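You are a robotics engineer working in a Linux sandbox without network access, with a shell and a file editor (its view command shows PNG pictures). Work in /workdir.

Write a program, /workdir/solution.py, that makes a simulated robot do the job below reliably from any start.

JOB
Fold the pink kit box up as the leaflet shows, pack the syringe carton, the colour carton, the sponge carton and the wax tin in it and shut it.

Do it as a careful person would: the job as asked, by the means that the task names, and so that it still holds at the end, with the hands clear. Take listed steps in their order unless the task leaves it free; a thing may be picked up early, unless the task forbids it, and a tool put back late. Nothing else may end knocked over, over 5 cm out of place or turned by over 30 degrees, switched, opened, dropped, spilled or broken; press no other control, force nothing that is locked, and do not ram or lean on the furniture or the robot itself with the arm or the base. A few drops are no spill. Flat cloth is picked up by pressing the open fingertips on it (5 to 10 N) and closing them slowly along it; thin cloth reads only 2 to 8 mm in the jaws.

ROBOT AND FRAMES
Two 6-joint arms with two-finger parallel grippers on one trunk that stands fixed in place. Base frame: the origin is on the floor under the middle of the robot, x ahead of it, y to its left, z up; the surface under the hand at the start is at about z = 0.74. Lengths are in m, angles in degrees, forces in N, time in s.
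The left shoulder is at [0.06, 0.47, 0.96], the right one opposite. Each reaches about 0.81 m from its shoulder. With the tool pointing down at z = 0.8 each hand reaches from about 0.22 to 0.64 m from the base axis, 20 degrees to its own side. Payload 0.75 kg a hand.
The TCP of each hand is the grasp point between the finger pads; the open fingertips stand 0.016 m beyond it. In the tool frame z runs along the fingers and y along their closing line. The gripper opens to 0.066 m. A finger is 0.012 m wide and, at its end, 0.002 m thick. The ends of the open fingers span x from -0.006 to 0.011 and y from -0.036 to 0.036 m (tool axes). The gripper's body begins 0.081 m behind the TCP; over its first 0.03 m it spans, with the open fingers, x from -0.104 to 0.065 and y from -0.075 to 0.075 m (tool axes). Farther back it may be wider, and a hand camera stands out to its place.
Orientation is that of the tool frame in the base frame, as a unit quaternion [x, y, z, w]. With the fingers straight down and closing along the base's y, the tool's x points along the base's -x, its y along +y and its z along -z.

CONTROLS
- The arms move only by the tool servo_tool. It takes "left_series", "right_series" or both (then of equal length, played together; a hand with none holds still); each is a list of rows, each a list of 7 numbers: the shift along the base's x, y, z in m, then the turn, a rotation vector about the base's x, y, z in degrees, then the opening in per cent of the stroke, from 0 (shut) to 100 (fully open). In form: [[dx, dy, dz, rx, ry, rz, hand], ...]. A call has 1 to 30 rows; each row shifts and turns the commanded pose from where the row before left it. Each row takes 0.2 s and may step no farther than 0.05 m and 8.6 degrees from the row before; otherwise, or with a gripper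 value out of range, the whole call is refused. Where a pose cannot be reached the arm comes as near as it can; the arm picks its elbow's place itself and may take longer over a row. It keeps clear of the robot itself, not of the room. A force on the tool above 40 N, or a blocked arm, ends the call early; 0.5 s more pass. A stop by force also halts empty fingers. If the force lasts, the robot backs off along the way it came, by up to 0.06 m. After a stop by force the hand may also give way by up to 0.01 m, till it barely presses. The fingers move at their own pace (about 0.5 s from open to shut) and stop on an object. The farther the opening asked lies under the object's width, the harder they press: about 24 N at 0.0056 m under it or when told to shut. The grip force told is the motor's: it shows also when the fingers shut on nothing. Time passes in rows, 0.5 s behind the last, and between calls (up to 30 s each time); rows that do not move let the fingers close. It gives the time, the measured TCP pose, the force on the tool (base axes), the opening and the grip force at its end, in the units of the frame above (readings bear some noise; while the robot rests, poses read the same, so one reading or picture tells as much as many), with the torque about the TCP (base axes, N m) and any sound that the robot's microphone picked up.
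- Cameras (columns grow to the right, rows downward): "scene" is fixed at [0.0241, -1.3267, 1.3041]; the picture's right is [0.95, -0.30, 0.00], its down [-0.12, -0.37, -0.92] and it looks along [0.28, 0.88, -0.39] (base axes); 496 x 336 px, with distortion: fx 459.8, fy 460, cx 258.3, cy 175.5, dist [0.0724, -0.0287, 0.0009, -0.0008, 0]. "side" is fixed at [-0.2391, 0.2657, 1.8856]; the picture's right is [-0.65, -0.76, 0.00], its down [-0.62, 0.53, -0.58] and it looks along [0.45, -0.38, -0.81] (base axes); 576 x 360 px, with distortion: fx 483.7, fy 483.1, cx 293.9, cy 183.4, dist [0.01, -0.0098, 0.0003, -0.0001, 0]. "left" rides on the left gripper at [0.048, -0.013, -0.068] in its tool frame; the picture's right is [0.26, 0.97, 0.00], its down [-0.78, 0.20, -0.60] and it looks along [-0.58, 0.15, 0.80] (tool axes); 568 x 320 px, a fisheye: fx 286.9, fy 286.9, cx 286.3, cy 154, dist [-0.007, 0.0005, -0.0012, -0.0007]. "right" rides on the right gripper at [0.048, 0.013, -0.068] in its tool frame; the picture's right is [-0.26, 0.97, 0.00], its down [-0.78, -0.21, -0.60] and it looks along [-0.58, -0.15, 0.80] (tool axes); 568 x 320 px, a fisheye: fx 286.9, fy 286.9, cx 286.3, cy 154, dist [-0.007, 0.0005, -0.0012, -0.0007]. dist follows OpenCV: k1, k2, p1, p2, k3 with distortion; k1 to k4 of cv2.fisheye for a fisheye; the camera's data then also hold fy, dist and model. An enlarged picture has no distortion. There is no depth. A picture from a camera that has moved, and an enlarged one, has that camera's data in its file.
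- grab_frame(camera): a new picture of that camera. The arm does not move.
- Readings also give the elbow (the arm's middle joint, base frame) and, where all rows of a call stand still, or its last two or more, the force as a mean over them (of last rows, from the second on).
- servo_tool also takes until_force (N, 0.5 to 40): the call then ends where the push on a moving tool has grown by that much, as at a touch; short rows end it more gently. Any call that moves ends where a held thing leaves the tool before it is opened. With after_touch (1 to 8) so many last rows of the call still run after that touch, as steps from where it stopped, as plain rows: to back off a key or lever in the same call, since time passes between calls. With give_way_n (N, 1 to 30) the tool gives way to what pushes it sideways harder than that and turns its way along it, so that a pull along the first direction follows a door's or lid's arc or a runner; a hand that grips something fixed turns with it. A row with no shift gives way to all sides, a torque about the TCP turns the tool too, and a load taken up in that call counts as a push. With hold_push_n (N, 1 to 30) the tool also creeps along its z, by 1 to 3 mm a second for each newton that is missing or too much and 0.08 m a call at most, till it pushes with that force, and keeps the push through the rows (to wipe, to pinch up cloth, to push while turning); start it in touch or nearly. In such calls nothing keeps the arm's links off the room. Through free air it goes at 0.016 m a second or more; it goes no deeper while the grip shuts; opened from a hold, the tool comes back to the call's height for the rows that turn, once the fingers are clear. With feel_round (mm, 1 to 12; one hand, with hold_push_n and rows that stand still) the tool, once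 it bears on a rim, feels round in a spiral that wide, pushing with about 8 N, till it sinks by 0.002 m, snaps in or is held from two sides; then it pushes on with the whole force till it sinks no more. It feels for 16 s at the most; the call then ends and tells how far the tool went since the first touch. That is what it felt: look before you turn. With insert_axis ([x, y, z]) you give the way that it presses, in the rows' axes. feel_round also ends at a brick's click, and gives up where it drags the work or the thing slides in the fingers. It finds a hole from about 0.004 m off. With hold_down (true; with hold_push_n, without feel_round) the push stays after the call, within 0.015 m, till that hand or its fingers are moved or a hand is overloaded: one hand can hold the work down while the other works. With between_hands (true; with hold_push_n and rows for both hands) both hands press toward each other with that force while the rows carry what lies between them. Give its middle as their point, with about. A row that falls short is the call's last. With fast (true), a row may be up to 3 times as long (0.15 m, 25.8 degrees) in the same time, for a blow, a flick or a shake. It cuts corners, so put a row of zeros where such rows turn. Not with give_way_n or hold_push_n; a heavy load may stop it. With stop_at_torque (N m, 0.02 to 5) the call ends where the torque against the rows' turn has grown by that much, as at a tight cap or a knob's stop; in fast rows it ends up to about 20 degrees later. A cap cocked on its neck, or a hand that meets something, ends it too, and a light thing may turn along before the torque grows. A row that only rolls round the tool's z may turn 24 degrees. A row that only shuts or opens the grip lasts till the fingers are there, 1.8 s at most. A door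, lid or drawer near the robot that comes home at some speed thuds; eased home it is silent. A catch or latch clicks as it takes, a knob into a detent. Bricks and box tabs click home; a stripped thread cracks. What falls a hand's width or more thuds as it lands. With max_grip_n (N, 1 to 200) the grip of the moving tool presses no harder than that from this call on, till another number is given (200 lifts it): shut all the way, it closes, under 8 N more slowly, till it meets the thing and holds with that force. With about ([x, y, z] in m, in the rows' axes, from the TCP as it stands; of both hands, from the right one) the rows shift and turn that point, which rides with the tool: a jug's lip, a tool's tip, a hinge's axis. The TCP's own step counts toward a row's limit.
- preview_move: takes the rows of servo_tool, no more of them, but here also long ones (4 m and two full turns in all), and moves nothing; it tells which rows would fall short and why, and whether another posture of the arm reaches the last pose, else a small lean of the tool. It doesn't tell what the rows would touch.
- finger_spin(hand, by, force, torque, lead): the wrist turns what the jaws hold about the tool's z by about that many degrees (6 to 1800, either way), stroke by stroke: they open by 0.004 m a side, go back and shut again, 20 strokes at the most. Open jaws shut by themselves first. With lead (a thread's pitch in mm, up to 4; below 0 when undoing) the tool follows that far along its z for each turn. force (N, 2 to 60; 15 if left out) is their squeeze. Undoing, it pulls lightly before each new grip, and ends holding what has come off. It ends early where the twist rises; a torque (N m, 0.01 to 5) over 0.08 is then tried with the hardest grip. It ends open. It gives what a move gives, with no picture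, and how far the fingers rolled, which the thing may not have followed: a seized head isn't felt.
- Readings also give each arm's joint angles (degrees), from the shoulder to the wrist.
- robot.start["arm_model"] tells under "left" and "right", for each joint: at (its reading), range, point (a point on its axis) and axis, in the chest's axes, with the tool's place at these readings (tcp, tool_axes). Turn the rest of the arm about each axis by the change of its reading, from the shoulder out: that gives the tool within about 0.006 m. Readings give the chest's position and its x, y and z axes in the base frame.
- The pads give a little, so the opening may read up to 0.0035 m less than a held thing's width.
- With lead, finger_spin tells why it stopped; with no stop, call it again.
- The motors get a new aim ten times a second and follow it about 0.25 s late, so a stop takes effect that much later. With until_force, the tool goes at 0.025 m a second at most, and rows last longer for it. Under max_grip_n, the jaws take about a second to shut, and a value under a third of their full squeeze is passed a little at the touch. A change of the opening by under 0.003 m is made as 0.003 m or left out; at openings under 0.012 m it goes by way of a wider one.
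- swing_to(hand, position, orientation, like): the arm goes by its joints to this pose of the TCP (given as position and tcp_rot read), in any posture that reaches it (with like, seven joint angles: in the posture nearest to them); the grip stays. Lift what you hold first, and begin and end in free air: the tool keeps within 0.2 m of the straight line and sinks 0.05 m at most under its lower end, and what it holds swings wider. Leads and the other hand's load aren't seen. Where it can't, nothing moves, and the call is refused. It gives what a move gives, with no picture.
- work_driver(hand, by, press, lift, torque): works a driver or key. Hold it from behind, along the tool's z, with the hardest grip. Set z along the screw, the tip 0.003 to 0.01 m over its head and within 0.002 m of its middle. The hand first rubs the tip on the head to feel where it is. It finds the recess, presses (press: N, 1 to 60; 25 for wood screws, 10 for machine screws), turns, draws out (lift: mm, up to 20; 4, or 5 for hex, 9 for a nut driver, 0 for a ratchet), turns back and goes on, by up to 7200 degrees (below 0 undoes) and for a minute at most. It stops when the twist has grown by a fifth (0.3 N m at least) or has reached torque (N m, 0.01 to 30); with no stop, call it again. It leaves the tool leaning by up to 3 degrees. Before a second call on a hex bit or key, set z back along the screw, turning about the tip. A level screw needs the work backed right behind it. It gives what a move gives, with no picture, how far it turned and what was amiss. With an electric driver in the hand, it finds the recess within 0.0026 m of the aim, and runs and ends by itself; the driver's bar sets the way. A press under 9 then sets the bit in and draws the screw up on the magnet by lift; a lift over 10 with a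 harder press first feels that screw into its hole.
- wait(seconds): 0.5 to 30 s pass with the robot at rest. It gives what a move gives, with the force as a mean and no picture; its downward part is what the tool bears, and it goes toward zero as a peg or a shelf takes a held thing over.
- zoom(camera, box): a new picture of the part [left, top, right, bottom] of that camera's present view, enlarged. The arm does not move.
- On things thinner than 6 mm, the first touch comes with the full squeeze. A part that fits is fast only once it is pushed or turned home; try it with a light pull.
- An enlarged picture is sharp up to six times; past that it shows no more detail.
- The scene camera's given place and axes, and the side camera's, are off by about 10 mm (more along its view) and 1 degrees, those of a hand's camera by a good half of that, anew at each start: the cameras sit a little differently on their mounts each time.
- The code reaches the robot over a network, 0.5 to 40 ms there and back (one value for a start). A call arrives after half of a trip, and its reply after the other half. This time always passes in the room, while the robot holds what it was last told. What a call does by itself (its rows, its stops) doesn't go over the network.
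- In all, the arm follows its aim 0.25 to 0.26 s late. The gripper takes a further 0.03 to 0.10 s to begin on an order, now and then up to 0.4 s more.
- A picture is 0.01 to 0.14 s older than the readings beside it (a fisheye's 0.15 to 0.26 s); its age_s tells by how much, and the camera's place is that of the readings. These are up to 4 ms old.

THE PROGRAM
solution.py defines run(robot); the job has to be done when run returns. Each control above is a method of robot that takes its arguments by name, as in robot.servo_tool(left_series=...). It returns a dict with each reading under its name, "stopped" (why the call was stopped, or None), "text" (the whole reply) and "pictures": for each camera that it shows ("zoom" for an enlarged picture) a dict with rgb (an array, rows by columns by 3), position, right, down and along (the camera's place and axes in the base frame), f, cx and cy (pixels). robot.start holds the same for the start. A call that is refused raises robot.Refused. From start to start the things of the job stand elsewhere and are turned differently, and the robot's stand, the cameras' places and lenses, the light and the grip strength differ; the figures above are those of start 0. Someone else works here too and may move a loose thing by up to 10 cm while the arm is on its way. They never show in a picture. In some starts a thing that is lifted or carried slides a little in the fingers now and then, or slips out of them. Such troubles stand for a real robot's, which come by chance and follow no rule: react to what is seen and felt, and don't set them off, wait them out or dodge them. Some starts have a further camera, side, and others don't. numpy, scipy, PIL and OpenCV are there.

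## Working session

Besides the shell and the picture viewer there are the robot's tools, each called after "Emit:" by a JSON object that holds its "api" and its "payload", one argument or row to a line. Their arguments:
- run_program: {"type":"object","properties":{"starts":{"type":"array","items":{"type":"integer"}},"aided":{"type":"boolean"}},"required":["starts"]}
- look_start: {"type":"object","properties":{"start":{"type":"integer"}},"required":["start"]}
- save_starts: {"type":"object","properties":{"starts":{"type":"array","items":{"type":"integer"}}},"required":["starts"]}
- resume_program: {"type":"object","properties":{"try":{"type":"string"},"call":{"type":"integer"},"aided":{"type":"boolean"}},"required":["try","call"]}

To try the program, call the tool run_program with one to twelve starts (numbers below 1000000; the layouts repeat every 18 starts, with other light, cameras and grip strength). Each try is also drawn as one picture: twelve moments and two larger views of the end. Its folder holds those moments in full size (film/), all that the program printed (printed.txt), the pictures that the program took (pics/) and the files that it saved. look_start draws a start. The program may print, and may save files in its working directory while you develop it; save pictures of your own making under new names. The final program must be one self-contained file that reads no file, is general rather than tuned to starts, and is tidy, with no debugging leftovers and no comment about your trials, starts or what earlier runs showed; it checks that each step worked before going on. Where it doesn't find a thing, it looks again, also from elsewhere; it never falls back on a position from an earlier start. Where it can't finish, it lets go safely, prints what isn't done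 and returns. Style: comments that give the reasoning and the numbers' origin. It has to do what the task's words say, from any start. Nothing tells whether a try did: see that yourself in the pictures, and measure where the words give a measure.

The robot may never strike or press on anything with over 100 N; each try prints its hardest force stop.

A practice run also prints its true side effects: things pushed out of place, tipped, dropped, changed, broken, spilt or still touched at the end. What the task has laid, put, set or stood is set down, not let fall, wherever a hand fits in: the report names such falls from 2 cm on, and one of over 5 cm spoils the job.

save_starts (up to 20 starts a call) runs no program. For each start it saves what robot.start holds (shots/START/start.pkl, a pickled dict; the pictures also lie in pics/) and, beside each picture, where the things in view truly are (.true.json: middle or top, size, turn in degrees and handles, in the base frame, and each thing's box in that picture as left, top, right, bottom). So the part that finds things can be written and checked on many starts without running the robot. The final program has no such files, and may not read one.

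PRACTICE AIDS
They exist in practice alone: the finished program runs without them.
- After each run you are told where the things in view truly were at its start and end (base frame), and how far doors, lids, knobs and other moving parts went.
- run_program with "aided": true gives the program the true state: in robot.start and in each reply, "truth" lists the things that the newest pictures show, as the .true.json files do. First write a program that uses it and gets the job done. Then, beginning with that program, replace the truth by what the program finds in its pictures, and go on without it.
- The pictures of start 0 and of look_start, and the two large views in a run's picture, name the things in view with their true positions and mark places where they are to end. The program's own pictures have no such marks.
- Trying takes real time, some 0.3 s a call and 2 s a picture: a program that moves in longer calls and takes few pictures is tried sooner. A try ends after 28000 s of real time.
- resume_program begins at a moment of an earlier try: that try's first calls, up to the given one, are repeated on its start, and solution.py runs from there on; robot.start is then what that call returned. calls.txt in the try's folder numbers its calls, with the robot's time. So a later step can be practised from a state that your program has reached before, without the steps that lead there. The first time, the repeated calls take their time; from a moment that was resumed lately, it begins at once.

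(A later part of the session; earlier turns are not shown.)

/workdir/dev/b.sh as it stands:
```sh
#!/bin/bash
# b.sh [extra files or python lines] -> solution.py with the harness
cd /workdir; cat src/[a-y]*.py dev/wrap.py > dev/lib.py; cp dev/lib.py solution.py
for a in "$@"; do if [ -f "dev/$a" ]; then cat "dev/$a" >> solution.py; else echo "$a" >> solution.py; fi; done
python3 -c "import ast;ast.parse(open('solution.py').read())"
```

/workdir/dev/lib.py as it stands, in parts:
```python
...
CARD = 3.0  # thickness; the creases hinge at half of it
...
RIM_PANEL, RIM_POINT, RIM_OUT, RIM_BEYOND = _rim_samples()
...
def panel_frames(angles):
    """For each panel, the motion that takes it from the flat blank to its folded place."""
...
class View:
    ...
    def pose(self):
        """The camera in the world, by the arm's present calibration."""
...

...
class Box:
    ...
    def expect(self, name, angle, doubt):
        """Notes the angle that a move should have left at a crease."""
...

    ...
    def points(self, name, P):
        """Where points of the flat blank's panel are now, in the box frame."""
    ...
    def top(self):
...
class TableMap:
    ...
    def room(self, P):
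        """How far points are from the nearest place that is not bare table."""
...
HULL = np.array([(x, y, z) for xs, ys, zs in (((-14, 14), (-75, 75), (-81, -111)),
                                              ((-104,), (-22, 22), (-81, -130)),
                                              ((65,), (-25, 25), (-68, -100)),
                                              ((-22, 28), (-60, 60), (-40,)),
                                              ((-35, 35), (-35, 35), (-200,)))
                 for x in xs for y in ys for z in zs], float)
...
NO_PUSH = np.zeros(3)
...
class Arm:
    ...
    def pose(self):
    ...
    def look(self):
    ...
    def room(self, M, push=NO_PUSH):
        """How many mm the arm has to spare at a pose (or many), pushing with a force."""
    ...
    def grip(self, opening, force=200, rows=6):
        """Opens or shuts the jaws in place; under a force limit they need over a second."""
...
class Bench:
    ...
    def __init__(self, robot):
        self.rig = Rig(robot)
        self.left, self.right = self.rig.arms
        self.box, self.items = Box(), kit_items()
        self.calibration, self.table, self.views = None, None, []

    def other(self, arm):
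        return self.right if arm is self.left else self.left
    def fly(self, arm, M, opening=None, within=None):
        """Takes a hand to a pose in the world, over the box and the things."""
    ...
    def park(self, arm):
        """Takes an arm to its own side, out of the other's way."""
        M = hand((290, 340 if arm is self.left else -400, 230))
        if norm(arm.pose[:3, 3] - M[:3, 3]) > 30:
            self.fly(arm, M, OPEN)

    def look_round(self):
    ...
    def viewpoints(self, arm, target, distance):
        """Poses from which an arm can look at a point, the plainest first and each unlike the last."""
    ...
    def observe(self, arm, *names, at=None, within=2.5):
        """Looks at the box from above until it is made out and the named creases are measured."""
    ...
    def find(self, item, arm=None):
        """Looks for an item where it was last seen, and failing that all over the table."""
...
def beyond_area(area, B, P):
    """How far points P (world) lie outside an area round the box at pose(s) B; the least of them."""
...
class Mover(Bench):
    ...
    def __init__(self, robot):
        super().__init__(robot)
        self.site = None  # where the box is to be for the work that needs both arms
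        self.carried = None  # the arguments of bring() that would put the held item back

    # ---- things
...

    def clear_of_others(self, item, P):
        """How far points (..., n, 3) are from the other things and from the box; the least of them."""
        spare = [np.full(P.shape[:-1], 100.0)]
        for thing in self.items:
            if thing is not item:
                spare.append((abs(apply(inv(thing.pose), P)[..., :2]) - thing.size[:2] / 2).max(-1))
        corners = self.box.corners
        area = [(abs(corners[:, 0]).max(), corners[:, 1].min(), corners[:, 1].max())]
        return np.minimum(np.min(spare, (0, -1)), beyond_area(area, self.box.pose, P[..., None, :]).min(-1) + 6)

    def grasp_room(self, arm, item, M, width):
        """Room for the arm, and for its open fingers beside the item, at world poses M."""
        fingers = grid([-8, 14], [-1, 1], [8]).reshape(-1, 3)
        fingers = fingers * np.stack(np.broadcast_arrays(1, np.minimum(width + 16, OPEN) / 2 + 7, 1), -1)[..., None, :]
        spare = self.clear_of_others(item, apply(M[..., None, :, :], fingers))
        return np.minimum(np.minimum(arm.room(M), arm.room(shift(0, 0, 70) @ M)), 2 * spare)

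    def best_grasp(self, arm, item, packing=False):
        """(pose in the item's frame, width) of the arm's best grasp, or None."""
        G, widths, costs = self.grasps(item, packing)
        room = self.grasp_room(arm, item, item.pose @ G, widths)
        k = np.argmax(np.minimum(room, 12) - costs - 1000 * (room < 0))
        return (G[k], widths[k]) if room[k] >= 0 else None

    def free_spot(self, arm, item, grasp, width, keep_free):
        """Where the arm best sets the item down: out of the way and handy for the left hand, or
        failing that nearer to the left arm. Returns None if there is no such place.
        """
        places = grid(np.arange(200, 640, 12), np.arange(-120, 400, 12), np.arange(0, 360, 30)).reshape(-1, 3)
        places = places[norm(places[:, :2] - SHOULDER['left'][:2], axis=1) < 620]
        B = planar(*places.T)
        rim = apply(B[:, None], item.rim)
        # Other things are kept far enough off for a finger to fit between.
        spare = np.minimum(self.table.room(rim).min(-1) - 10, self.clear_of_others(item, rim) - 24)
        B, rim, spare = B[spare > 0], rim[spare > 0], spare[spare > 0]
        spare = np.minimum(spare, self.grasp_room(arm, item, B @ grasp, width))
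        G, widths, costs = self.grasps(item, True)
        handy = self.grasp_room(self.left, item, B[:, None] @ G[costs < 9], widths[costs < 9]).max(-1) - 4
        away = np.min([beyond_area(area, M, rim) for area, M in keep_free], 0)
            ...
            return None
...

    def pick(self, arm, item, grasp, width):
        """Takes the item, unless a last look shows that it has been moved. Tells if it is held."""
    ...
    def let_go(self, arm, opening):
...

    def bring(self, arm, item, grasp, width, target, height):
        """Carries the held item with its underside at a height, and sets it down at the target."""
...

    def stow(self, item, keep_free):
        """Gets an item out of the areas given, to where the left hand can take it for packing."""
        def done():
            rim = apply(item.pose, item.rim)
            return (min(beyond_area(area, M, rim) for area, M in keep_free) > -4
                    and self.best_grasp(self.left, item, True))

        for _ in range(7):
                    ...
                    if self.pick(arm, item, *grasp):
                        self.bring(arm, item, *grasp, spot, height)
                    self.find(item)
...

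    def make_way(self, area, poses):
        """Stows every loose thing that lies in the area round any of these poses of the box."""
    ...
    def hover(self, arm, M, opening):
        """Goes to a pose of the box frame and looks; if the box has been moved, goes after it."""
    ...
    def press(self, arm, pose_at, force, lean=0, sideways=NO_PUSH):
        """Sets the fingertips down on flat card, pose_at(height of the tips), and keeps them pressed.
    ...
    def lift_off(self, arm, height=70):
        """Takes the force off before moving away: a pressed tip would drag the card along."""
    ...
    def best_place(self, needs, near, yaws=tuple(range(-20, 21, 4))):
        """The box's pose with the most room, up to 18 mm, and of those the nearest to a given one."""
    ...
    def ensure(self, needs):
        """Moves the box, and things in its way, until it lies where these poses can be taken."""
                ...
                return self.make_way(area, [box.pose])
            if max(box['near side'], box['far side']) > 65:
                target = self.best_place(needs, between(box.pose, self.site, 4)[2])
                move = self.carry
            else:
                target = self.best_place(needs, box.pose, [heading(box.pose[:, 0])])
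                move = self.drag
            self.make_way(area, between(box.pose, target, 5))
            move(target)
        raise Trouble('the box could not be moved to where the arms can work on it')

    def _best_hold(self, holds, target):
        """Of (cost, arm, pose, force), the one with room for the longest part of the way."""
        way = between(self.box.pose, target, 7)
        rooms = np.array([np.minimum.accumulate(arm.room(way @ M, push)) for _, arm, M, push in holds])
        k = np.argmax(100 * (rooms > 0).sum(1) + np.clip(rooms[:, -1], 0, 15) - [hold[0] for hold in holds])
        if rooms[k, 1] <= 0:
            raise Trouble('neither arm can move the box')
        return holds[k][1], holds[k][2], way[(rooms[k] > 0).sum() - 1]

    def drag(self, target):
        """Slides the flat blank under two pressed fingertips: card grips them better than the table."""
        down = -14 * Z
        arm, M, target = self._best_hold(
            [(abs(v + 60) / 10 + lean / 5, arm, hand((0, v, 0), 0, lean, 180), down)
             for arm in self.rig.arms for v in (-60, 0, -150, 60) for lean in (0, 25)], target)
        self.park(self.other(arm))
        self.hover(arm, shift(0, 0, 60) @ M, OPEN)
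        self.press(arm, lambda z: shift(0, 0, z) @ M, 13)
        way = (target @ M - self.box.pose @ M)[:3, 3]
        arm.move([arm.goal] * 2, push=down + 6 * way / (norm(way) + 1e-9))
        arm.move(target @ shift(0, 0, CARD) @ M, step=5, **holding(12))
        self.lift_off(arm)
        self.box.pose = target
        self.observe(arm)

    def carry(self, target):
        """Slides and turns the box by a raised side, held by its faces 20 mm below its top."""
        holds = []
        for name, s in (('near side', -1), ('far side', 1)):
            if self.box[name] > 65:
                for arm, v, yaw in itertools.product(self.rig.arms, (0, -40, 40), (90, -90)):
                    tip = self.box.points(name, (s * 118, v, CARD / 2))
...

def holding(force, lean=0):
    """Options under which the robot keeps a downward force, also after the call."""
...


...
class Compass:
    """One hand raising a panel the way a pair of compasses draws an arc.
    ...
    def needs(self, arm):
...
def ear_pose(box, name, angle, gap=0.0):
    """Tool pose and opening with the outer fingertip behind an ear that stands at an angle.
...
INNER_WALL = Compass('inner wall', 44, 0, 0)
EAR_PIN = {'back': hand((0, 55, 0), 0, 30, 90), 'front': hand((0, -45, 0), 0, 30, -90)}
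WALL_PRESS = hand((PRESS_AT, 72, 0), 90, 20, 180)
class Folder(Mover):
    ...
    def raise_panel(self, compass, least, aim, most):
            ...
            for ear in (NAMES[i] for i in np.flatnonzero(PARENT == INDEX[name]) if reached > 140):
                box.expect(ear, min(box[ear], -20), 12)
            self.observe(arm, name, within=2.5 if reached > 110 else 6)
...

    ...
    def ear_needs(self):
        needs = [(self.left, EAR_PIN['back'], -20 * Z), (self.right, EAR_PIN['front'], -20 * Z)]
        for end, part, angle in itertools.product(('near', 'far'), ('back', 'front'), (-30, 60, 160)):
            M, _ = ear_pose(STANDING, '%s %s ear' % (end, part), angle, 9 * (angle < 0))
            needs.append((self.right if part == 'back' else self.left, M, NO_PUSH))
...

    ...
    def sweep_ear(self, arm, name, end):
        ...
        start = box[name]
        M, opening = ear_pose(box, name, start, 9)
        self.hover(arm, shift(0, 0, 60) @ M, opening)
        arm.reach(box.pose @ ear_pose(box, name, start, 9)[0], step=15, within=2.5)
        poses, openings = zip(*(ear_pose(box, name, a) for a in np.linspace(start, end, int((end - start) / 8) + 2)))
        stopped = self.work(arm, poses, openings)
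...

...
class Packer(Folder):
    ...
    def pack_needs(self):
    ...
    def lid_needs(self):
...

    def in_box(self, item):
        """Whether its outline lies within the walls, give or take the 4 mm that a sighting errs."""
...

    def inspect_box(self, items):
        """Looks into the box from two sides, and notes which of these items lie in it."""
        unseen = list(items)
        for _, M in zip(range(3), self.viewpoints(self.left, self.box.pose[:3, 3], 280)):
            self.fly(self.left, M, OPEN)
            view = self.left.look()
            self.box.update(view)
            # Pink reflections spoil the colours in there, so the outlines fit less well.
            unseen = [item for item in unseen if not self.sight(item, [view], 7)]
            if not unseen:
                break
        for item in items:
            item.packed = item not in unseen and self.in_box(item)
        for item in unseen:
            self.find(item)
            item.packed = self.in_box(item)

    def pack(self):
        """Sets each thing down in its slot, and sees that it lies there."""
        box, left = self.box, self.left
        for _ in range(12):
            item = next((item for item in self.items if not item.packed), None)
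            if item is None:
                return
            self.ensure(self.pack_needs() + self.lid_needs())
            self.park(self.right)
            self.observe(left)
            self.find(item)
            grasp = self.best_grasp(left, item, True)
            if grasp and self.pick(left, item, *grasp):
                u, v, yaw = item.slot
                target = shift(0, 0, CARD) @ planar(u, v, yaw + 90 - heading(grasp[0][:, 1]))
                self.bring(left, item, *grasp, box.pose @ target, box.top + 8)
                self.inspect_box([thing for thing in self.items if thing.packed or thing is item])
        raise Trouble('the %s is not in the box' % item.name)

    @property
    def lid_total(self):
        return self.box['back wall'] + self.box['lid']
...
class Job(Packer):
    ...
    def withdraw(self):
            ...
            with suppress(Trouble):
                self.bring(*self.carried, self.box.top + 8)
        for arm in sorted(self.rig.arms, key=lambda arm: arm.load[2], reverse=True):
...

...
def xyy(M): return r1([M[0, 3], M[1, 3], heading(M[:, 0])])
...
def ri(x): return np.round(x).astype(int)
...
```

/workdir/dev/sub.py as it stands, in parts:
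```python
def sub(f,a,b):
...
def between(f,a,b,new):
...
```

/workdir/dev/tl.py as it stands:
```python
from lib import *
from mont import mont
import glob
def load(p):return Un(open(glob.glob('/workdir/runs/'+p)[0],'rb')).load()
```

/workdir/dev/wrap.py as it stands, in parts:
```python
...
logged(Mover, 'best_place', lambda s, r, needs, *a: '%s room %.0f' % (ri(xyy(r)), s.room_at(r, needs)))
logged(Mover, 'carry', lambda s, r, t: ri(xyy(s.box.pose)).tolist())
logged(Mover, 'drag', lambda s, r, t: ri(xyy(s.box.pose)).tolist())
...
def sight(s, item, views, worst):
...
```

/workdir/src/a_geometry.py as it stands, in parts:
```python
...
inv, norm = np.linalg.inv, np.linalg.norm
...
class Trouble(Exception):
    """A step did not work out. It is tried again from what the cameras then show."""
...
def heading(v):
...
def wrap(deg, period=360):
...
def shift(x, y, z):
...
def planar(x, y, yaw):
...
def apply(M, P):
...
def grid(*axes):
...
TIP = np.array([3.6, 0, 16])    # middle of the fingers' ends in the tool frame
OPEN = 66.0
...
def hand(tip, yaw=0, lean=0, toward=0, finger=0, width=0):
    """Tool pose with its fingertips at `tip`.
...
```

```bash
cd /workdir; awk '/^class Box/{f=1} f' src/c_vision.py; sed -n 1,32p src/a_geometry.py; cat dev/sub.py
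```

```text
class Box:
    """What is known of the box: its pose on the table and its creases' angles, with their doubts."""

    def __init__(self):
        self.pose = None
        self.angles = np.zeros(len(NAMES))
        self.doubt = np.full(len(NAMES), 0.3)
        self.locked = np.zeros(len(NAMES), bool)

    def __getitem__(self, name):
        return self.angles[INDEX[name]]

    def expect(self, name, angle, doubt):
        """Notes the angle that a move should have left at a crease."""
        self.angles[INDEX[name]], self.doubt[INDEX[name]] = angle, doubt

    def lock_front(self):
        """With the tabs in their slots, the front holds itself, its ears and the sides square."""
        self.locked = CARRIES[INDEX['front wall']] | [n.endswith(('side', 'front ear')) for n in NAMES]
        self.angles[self.locked] = 90

    def points(self, name, P):
        """Where points of the flat blank's panel are now, in the box frame."""
        return apply(panel_frames(self.angles)[INDEX[name]], P)

    @property
    def corners(self):
        """All corners of all panels as they stand, in the box frame."""
        return np.concatenate([apply(M, P) for M, P in zip(panel_frames(self.angles), CORNERS)])

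    @property
    def top(self):
        return self.corners[:, 2].max() + CARD

    def update(self, view):
        """Corrects the pose and the angles by a picture. Tells whether the box was made out."""
        angles, doubt = self.angles.copy(), np.where(self.locked, 0, np.hypot(self.doubt, 0.3))
        loose = doubt > 4
        buried = self.locked & ['ear' in name for name in NAMES]
        skip = CARRIES[loose].any(0) | buried
        # The box may have slid; the height and tilts only take up the camera's small errors.
        sigma = np.r_[8, 8, 0.7, 0.25, 0.25, 2.5, np.clip(doubt, 0.3 + 0.02 * abs(angles) * ~self.locked, 4)]
        fit = Fit(view, self.pose, angles, sigma, skip)
        if fit.share < 0.7:
            again = Fit(view, search_box([view], angles, self.pose, 120, 30), angles, sigma, skip)
            if again.share > fit.share + 0.1:
                fit = again
        searched, vague = self.locked.copy(), np.zeros(len(NAMES))
        for _ in range(2):
            # A panel whose edges are not where they should be is looked for as well.
            lost = (CARRIES @ fit.expected > 9) & (CARRIES @ (fit.found - 0.25 * fit.expected) < 0) & ~searched
            doubt[lost], sigma[6:][lost] = 16, 4
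            angles, unknown = fit.angles.copy(), (loose | lost) & ~searched
            if not unknown.any():
                break
            for i in np.flatnonzero(unknown):
                unknown[i], searched[i] = False, True
                turns = np.arange(-3 * doubt[i], 3 * doubt[i] + 1, 2)
                scores = scan_crease(view, fit.pose, angles, i, self.angles[i] + turns,
                                     CARRIES[unknown].any(0) | buried)
                scores -= (turns / doubt[i]) ** 2
                angles[i] = self.angles[i] + turns[scores.argmax()]
                # Seen square on, a panel looks the same over a wide range; a clear peak is 12 wide.
                if not (CARRIES[i] & unknown).any():
                    vague[i] = max(0, np.ptp(turns[scores > scores.max() - 10]) - 12) / 2
            fit = Fit(view, fit.pose, angles, np.r_[2, 2, sigma[2:5], 0.7, sigma[6:]], buried)
        self.fit = fit
        if fit.share < 0.55:
            return False
        self.pose = planar(*fit.pose[:2, 3], heading(fit.pose[:, 0]))
        # The points of an edge share their errors, so a fit is three times less sure than it seems.
        noise = vague + 3 * fit.sigma[6:] / np.sqrt(np.maximum(1 - (fit.sigma / sigma)[6:] ** 2, 1e-6))
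        surplus = fit.found - 0.5 * fit.expected
        agrees = (CARRIES @ surplus > 0) | (surplus > 5)
        gain = agrees * doubt ** 2 / (doubt ** 2 + noise ** 2)
        self.angles += gain * (fit.angles - self.angles)
        missing = searched & ~agrees & (CARRIES @ fit.expected > 9)
        self.doubt = np.where(missing, np.minimum(1.4 * doubt, 30), doubt * np.sqrt(1 - gain))
        return True
"""Folds the pink kit box as its leaflet shows, packs the four things in it and shuts it.

Lengths are in mm, angles in degrees, forces in N. The world frame is the base frame with z = 0 on
the table top. The box frame has its origin under the middle of the box's base, u across the box
away from the robot, v toward the front wall (the robot's left) and z up.

The arms are read several degrees wrong, so the program first calibrates them on the flat blank,
whose outline is known, and from then on follows the box and every crease with the hand cameras.
"""
import itertools
import re
from contextlib import suppress
from functools import cached_property

import cv2
import numpy as np
from scipy.ndimage import map_coordinates
from scipy.optimize import least_squares
from scipy.spatial.transform import Rotation

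X, Y, Z = np.eye(3)
inv, norm = np.linalg.inv, np.linalg.norm
TABLE = 740.0  # height of the table top in the base frame, from the task


class Trouble(Exception):
    """A step did not work out. It is tried again from what the cameras then show."""


# ---------------------------------------------------------------------------------------- geometry

def unit(deg):
def sub(f,a,b):
    import glob
    p=glob.glob('/workdir/src/'+f+'*')[0];s=open(p).read();assert s.count(a)==1,(f,a[:60],s.count(a));open(p,'w').write(s.replace(a,b))
def between(f,a,b,new):
    "replace from the start of a up to (not including) b"
    import glob
    p=glob.glob('/workdir/src/'+f+'*')[0];s=open(p).read();assert s.count(a)==1,(f,a[:60],s.count(a));i=s.index(a);j=s.index(b,i+1) if b else len(s);open(p,'w').write(s[:i]+new+s[j:])
```

```bash
cd /workdir/dev; cat > /tmp/e.py <<'E'
from sub import *
sub('a_','from scipy.spatial.transform','from scipy.spatial import cKDTree\nfrom scipy.spatial.transform')
sub('c_','''    def update(self, view):
        """Corrects the pose''','''    def clearance(self, P):
        """How far points in the world are from the card that stands up; flat card is no obstacle."""
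        rim, P = apply(panel_frames(self.angles)[RIM_PANEL], RIM_POINT), apply(inv(self.pose), P)
        raised = np.r_[rim[rim[:, 2] > 7, :2], [(1e4, 0)]]
        return np.maximum(cKDTree(raised).query(P[..., :2])[0] - CARD, P[..., 2] - self.top)

    def update(self, view):
        """Corrects the pose''')
# bench: carried lives here, so that looking does not open a full hand
sub('f_','''        self.calibration, self.table, self.views = None, None, []
''','''        self.calibration, self.table, self.views = None, None, []
        self.carried = None  # arm, item, grasp, width, and the place that it was taken from
''')
sub('f_','''            self.fly(arm, M, OPEN)
            seen |=''','''            self.fly(arm, M, None if self.carried else OPEN)
            seen |=''')
sub('g_','''        self.carried = None  # the arguments of bring() that would put the held item back
''','')
between('g_','    def clear_of_others(self, item, P):','    def best_grasp(','''    def clear_of_others(self, item, P):
        """How far points (..., n, 3) are from the other things; the least of them."""
        spare = [np.full(P.shape[:-1], 100.0)]
        for thing in self.items:
            if thing is not item:
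                spare.append((abs(apply(inv(thing.pose), P)[..., :2]) - thing.size[:2] / 2).max(-1))
        return np.min(spare, (0, -1))

    def grasp_room(self, arm, item, M, width):
        """Room for the arm, and for its fingers to close on the item, at world poses M."""
        reach = np.stack([width / 2 + 2, width / 2 + 9, np.minimum(width + 16, OPEN) / 2 + 7], -1)
        corners = grid([-8, 14], [-1, 1], [8]).reshape(-1, 3)
        fingers = corners * np.stack(np.broadcast_arrays(1, reach, 1), -1)[..., None, :]
        fingers = apply(M[..., None, :, :], fingers.reshape(*reach.shape[:-1], -1, 3))
        spare = [arm.room(M), arm.room(shift(0, 0, 70) @ M), 2 * self.clear_of_others(item, fingers),
                 2 * self.box.clearance(fingers).min(-1),
                 self.box.clearance(apply(M[..., None, :, :], HULL[HULL[:, 2] < -60])).min(-1) - 20]
        return np.min(spare, 0)

''')
sub('g_','''        spare = np.minimum(self.table.room(rim).min(-1) - 10, self.clear_of_others(item, rim) - 24)
''','''        corners = self.box.corners
        box_area = [(abs(corners[:, 0]).max(), corners[:, 1].min(), corners[:, 1].max())]
        spare = np.min([self.table.room(rim).min(-1) - 10, self.clear_of_others(item, rim) - 24,
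                        beyond_area(box_area, self.box.pose, rim) - 18], 0)
''')
between('g_','    def bring(self, arm','    def stow(','''    def haul(self, poses, step):
        """Moves the hand that holds an item. Tells whether it still holds it."""
        arm, item, _, width, _ = self.carried
        arm.slipped_at = apply(poses[0], TIP)
        arm.reach(poses, within=1.5, step=step, turn=5)
        if abs(arm.width - width + 1) > 7:
            item.pose = planar(*arm.slipped_at[:2], 0)
            self.let_go(arm, OPEN)
        return self.carried is not None

    def hold_over(self, target, height):
        """Takes the held item over a place, with its underside at a height. Tells if it is held."""
        arm, _, grasp, _, _ = self.carried
        over = [shift(0, 0, height + apply(grasp, TIP)[2] - apply(P, TIP)[2]) @ P for P in (arm.goal, target @ grasp)]
        return self.haul(over[:1], 10) and self.haul(over[1:], 15)

    def bring(self, target, height):
        """Carries the held item at a height, and sets it down at the target."""
        arm, item, grasp, width, _ = self.carried
        if self.hold_over(target, height) and self.haul([shift(0, 0, 9) @ target @ grasp], 8):
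            arm.move([target @ grasp] * 3, step=3)
            item.pose = planar(*target[:2, 3], heading(target[:, 0]))
            self.let_go(arm, min(width + 10, OPEN))

    def lies_packed(self, item):
        """Whether it is in its slot, or at least in the box where no hand can get at it.

        The limits allow for the 4 mm by which a sighting errs.
        """
        M = inv(self.box.pose) @ item.pose
        u, v, _ = apply(M, item.rim).T
        if not self.box.locked.any() or abs(u).max() > 95 or v.min() < -81 or v.max() > 74:
            return False
        turn = 0 if item.round else wrap(heading(M[:, 0]) - item.slot[2] + item.grips[0] - 90, 180)
        in_slot = norm(M[:2, 3] - item.slot[:2]) < 11 and abs(turn) < 15
        return in_slot or not any(self.best_grasp(arm, item) for arm in self.rig.arms)

''')
sub('g_','''            rim = apply(item.pose, item.rim)
            return (min(beyond_area(area, M, rim) for area, M in keep_free) > -4
                    and self.best_grasp(self.left, item, True))
''','''            item.packed = self.lies_packed(item)
            away = min(beyond_area(area, M, apply(item.pose, item.rim)) for area, M in keep_free)
            return item.packed or away > -4 and self.best_grasp(self.left, item, True)
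''')
sub('g_','self.bring(arm, item, *grasp, spot, height)','self.bring(spot, height)')
sub('j_','self.bring(*self.carried, self.box.top + 8)','self.bring(self.carried[-1], self.box.top + 8)')
between('g_','            if max(box[\'near side\'], box[\'far side\']) > 65:','def holding(','''            target = self.best_place(needs, between(box.pose, self.site, 4)[2])
            hold, move = self._best_hold(self._side_holds(), target), self.carry
            if not hold:
                # Dragging cannot turn the box. If that is needed, it brings a side within reach.
                level = planar(*target[:2, 3], heading(box.pose[:, 0]))
                with suppress(Trouble):
                    level = self.best_place(needs, box.pose, [heading(box.pose[:, 0])])
                hold, move = self._best_hold(self._flat_holds(), level), self.drag
            if not hold:
                raise Trouble('neither arm can move the box')
            self.make_way(area, between(box.pose, hold[-1], 5))
            self.park(self.other(hold[0]))
            riders = [(item, inv(box.pose) @ item.pose) for item in self.items if item.packed]
            move(*hold)
            for item, M in riders:
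                item.pose = box.pose @ M
        raise Trouble('the box could not be moved to where the arms can work on it')

    def _side_holds(self):
        """(cost, arm, pose, force) for taking a raised side by its faces, 20 mm below its top."""
        box = self.box
        return [(abs(v) / 8, arm, hand(box.points(name, (s * 118, v, CARD / 2)), yaw, s * (90 - box[name])), NO_PUSH)
                for name, s in (('near side', -1), ('far side', 1)) if box[name] > 65
                for arm, v, yaw in itertools.product(self.rig.arms, (0, -40, 40), (90, -90))]

    def _flat_holds(self):
        """The same for pressing two fingertips on bare, flat card."""
        places = (-160,) if any(item.packed for item in self.items) else (-60, 0, -150, 60)
        return [(abs(v + 60) / 10 + lean / 5, arm, hand((0, v, 0), 0, lean, 180), -14 * Z)
                for arm in self.rig.arms for v in places for lean in (0, 25) if v < 60 or self.box.top < 30]

    def _best_hold(self, holds, target):
        """The arm and pose with room for the longest part of the way, and where that part ends."""
        way = between(self.box.pose, target, 7)
        rooms = np.array([np.minimum.accumulate(arm.room(way @ M, push)) for _, arm, M, push in holds])
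        if not holds or rooms[:, 1].max() <= 0:
            return None
        k = np.argmax(100 * (rooms > 0).sum(1) + np.clip(rooms[:, -1], 0, 15) - [hold[0] for hold in holds])
        return holds[k][1], holds[k][2], way[(rooms[k] > 0).sum() - 1]

    def drag(self, arm, M, target):
        """Slides the box under two pressed fingertips: card grips them better than the table."""
        self.hover(arm, shift(0, 0, 70) @ M, OPEN)
        self.press(arm, lambda z: shift(0, 0, z) @ M, 13)
        way = (target @ M - self.box.pose @ M)[:3, 3]
        arm.move([arm.goal] * 2, push=6 * way / (norm(way) + 1e-9) - 14 * Z)
        arm.move(target @ shift(0, 0, CARD) @ M, step=5, **holding(12))
        self.lift_off(arm)
        self.box.pose = target
        self.observe(arm)

    def carry(self, arm, M, target):
        """Slides and turns the box by a raised side."""
        self.hover(arm, M @ shift(0, 0, -70), OPEN)
        arm.reach(self.box.pose @ M @ shift(0, 0, -30), 36)
        arm.reach(self.box.pose @ M, within=2, step=12)
        arm.grip(0, 16, rows=7)
        arm.reach(between(self.box.pose, target, 3)[1:] @ shift(0, 0, 2) @ M, step=10, turn=3)
        arm.reach(target @ M, within=2)
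        self.box.pose = target
        arm.grip(30, rows=3)
        arm.reach(target @ M @ shift(0, 0, -50), step=15)
        self.observe(arm)


''')
between('i_','    def in_box(self, item):','    @property\n    def lid_total','''    def inspect_box(self, items):
        """Looks into the box from up to three sides, and notes which of these items lie in it."""
        unseen = list(items)
        for _, M in zip(range(3), self.viewpoints(self.left, self.box.pose[:3, 3], 280)):
            self.fly(self.left, M, OPEN)
            view = self.left.look()
            if self.box.update(view):
                # Pink reflections spoil the colours in there, so the outlines fit less well.
                unseen = [item for item in unseen if not (self.sight(item, [view], 7) and self.lies_packed(item))]
            if not unseen:
                break
        for item in items:
            if item in unseen:
                self.find(item)
            item.packed = self.lies_packed(item)

    def pack(self):
        """Sets each thing down in its slot, and sees that it lies there."""
        box, left = self.box, self.left
        for _ in range(12):
            self.ensure(self.pack_needs() + self.lid_needs())
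            item = next((item for item in self.items if not item.packed), None)
            if item is None:
                return
            self.park(self.right)
            self.find(item)
            grasp = self.best_grasp(left, item, True)
            if not grasp or not self.pick(left, item, *grasp):
                continue
            u, v, yaw = item.slot
            slot = shift(0, 0, CARD) @ planar(u, v, yaw + 90 - heading(grasp[0][:, 1]))
            if self.hold_over(box.pose @ slot, box.top + 8):
                self.hover(left, inv(box.pose) @ left.goal, None)
                self.bring(box.pose @ slot, box.top + 8)
            self.inspect_box([thing for thing in self.items if thing.packed or thing is item])
        raise Trouble('the %s is not in the box' % item.name)

''')
# ears
sub('h_','''        M, opening = ear_pose(box, name, start, 9)
        self.hover(arm, shift(0, 0, 60) @ M, opening)
        arm.reach(box.pose @ ear_pose(box, name, start, 9)[0], step=15, within=2.5)
''','''        M, opening = ear_pose(box, name, start, EAR_GAP)
        self.hover(arm, shift(0, 0, 60) @ M, opening)
        arm.reach(box.pose @ ear_pose(box, name, start, EAR_GAP)[0], step=15, within=2.5)
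''')
sub('h_',"angle, 9 * (angle < 0))","angle, EAR_GAP * (angle < 0))")
sub('h_',"(-30, 60, 160)):","(-20, 60, 160)):")
sub('h_',"EAR_PIN = {","EAR_GAP = 21  # the top of a side at 78 degrees stands out by 10 mm; the finger must pass it\nEAR_PIN = {")
sub('h_',"box.expect(ear, min(box[ear], -20), 12)","box.expect(ear, min(box[ear], -10), 12)")
E
PYTHONPATH=.:$PYTHONPATH python3 /tmp/e.py
sed -i "s/^logged(Mover, 'bring'.*/logged(Mover, 'bring', lambda s, r, t, h: '%s' % ri(xyy(t)))\nlogged(Mover, 'haul', lambda s, r, *a: '' if r else 'LOST')/; s/lambda s, r, t: ri(xyy(s.box.pose))/lambda s, r, *t: ri(xyy(s.box.pose))/" wrap.py; ./b.sh; cat t_f.py; grep -n "^def apply" -A8 ../src/a_geometry.py
```

```text
from tl import *
import lib
lib.SPY=type('S',(),{'p':lambda s,*a:print(*a),'fresh':{},'truth':{}})()
for p in sys.argv[1:]:
    job,n,truth,_=load(p);job.items=kit_items();print(p);t=time.time()
    for a in job.rig.arms:a.balance=white_balance([v for v in job.views if v.arm is a],job.box)
    job.rig.leaflet=Leaflet(job.views)
    for it in job.items:job.sight(it,job.views,5)
    job.table=TableMap(job.views,job.box,job.items)
    needs=job.ear_needs()+job.front_needs();job.site=job.best_place(needs,planar(375,-50,0));print(ri([a.room(job.site@M,p) for a,M,p in needs]),time.time()-t)
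    kf=[(WORK_AREA,M) for M in between(job.box.pose,job.site,5)]
    for it in sorted(job.items,key=lambda item: norm(item.pose[:3, 3] - SHOULDER['left'])):
      for k in range(3):
        away=min(beyond_area(a,M,apply(it.pose,it.rim)) for a,M in kf)
        if away>-4 and job.best_grasp(job.left,it,True):break
        for arm in job.rig.arms:
            t=time.time();g=job.best_grasp(arm,it);s=g and job.free_spot(arm,it,*g,kf)
            if s is not None:print(it.name[:3],ri(xyy(it.pose)),arm.side,'lean',ri(np.degrees(np.arccos(-g[0][2,2]))),'->',ri(xyy(s)),r1(time.time()-t));it.pose=s;break
        else:print(it.name,'STUCK');break
    for n in('far side','near side'):
        nd=Compass(n,46.7,0,90).needs(job.right);print(n,r1(job.room_at(job.box.pose,nd)))
        try:job.best_place(nd,job.box.pose,[heading(job.box.pose[:,0])])
        except Trouble as e:print(e)
66:def apply(M, P):
67-    return np.einsum('...ij,...j->...i', M[..., :3, :3], np.asarray(P, float)) + M[..., :3, 3]
68-
69-
70-def twist(x):
71-    return frame(Rotation.from_rotvec(x[3:6], degrees=True).as_matrix(), x[:3])
72-
73-
74-def untwist(M):
```

```bash
cd /workdir/dev; ls ../runs/*/s1.pkl | tr '\n' ' ' | sed 's#../runs/##g; s#/s1.pkl##g'; echo; PYTHONPATH=.:$PYTHONPATH python3 t_f.py 075_start{2,5,14}/s1.pkl 2>&1 | cut -c1-200; cat > t_h.py <<'E'
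from tl import *
import lib
lib.SPY=type('S',(),{'p':lambda s,*a:print(*a),'fresh':{},'truth':{}})()
job=load('075_start14/t313.pkl')[0]
nd=Compass('near side',46.7,0,90).needs(job.right)
t=job.best_place(nd,between(job.box.pose,job.site,4)[2]);print(job._best_hold(job._side_holds(),t));h=job._best_hold(job._flat_holds(),t);print(h[0].side,ri(xyy(h[2])),ri(apply(h[1],TIP)))
job=load('075_start8/s8.pkl')[0]
for it in job.items:
    print(it.name,job.lies_packed(it),ri(xyy(inv(job.box.pose)@it.pose)),it.slot)
its=job.items
for it in its:
  for o in its:
    o.pose=planar(400,330,0)
  for p in ((0,0,20),(30,30,60),(-20,-30,100),(0,110,0),(0,125,90),(0,-190,0)):
    it.pose=job.box.pose@planar(*p);print(it.name[:3],p,job.lies_packed(it),[a.side[0] for a in job.rig.arms if job.best_grasp(a,it)],end='; ')
  print()
E
PYTHONPATH=.:$PYTHONPATH python3 t_h.py
```

```text
009_start4 011_start4 012_start4 013_start4 018_start4 022_start4 024_start4 025_start4 030_start4 032_start4 033_start4 034_start4 035_start4 036_start4 037_start4 038_start4 042_start4 044_start4 045_start4 046_start4 047_start4 048_start4 050_start4 054_start11 054_start16 054_start7 055_start4 073_start1 073_start3 073_start5 075_start1 075_start14 075_start2 075_start3 075_start5 075_start8 
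075_start2/s1.pkl
best_place [390 -20   0] room 19
[ 60  53  21  38  85  25  46  75  63  70  19  59  77  34  80  27 112  83
  97  37  28  39  24  64  49  24  26] 6.9411232471466064
spo [306 182  40] left lean 0 -> [284 216   0] 1.0
wax [339  79 134] left lean 0 -> [368 264   0] 8.7
col [520 180 168] left lean 0 -> [524 204 120] 1.9
syr [521  41  -5] left lean 30 -> [608 204 -60] 1.0
far side -8.5
best_place [310 -90  30] room 16
near side -13.3
there is no place for the box at which the arms can do the next step
075_start5/s1.pkl
best_place [380 -20   0] room 18
[ 53  52  21  37  88  18  38  75  70  69  18  60  68  26  81  28 112  77
  91  39  34  46  30  62  54  29  30] 6.716468811035156
wax [374 189  14] left lean 0 -> [368 264   0] 7.7
syr [500  80 165] left lean 15 -> [596 180 120] 0.8
far side 43.2
best_place [ 350 -110   -8] room 42
near side -18.7
best_place [ 390 -110   -8] room 20
075_start14/s1.pkl
best_place [380 -30   0] room 18
[ 56  56  22  42  90  18  41  71  46  74  22  57  71  31  77  22 108  77
  91  33  26  38  23  65  56  24  39] 6.653086185455322
spo [345 138 148] left lean 0 -> [488 228   0] 1.0
far side 4.3
best_place [ 370 -120    7] room 17
near side 4.3
best_place [ 380 -120    7] room 6
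best_place [400 -70   0] room 19
None
right [400 -70   0] [  0 -60   0]
syringe carton True [  2 -53  -1] (0, -49, 0)
colour carton True [ 2 18 90] (0, 20, -90)
sponge carton True [55 10 90] (50, 10, 0)
wax tin True [-48  10  86] (-51, 12, 0)
syr (0, 0, 20) False ['l', 'r']; syr (30, 30, 60) False ['l', 'r']; syr (-20, -30, 100) False ['l', 'r']; syr (0, 110, 0) False ['l']; syr (0, 125, 90) False ['l', 'r']; syr (0, -190, 0) False ['r']; 
col (0, 0, 20) False ['l', 'r']; col (30, 30, 60) False ['l', 'r']; col (-20, -30, 100) False ['l', 'r']; col (0, 110, 0) False []; col (0, 125, 90) False ['l']; col (0, -190, 0) False ['r']; 
spo (0, 0, 20) False ['l', 'r']; spo (30, 30, 60) False ['l', 'r']; spo (-20, -30, 100) False ['l', 'r']; spo (0, 110, 0) False ['l', 'r']; spo (0, 125, 90) False ['l']; spo (0, -190, 0) False ['l', 'r']; 
wax (0, 0, 20) False ['l', 'r']; wax (30, 30, 60) False ['l', 'r']; wax (-20, -30, 100) False ['l', 'r']; wax (0, 110, 0) False ['l', 'r']; wax (0, 125, 90) False ['l', 'r']; wax (0, -190, 0) False ['l', 'r']; 
```

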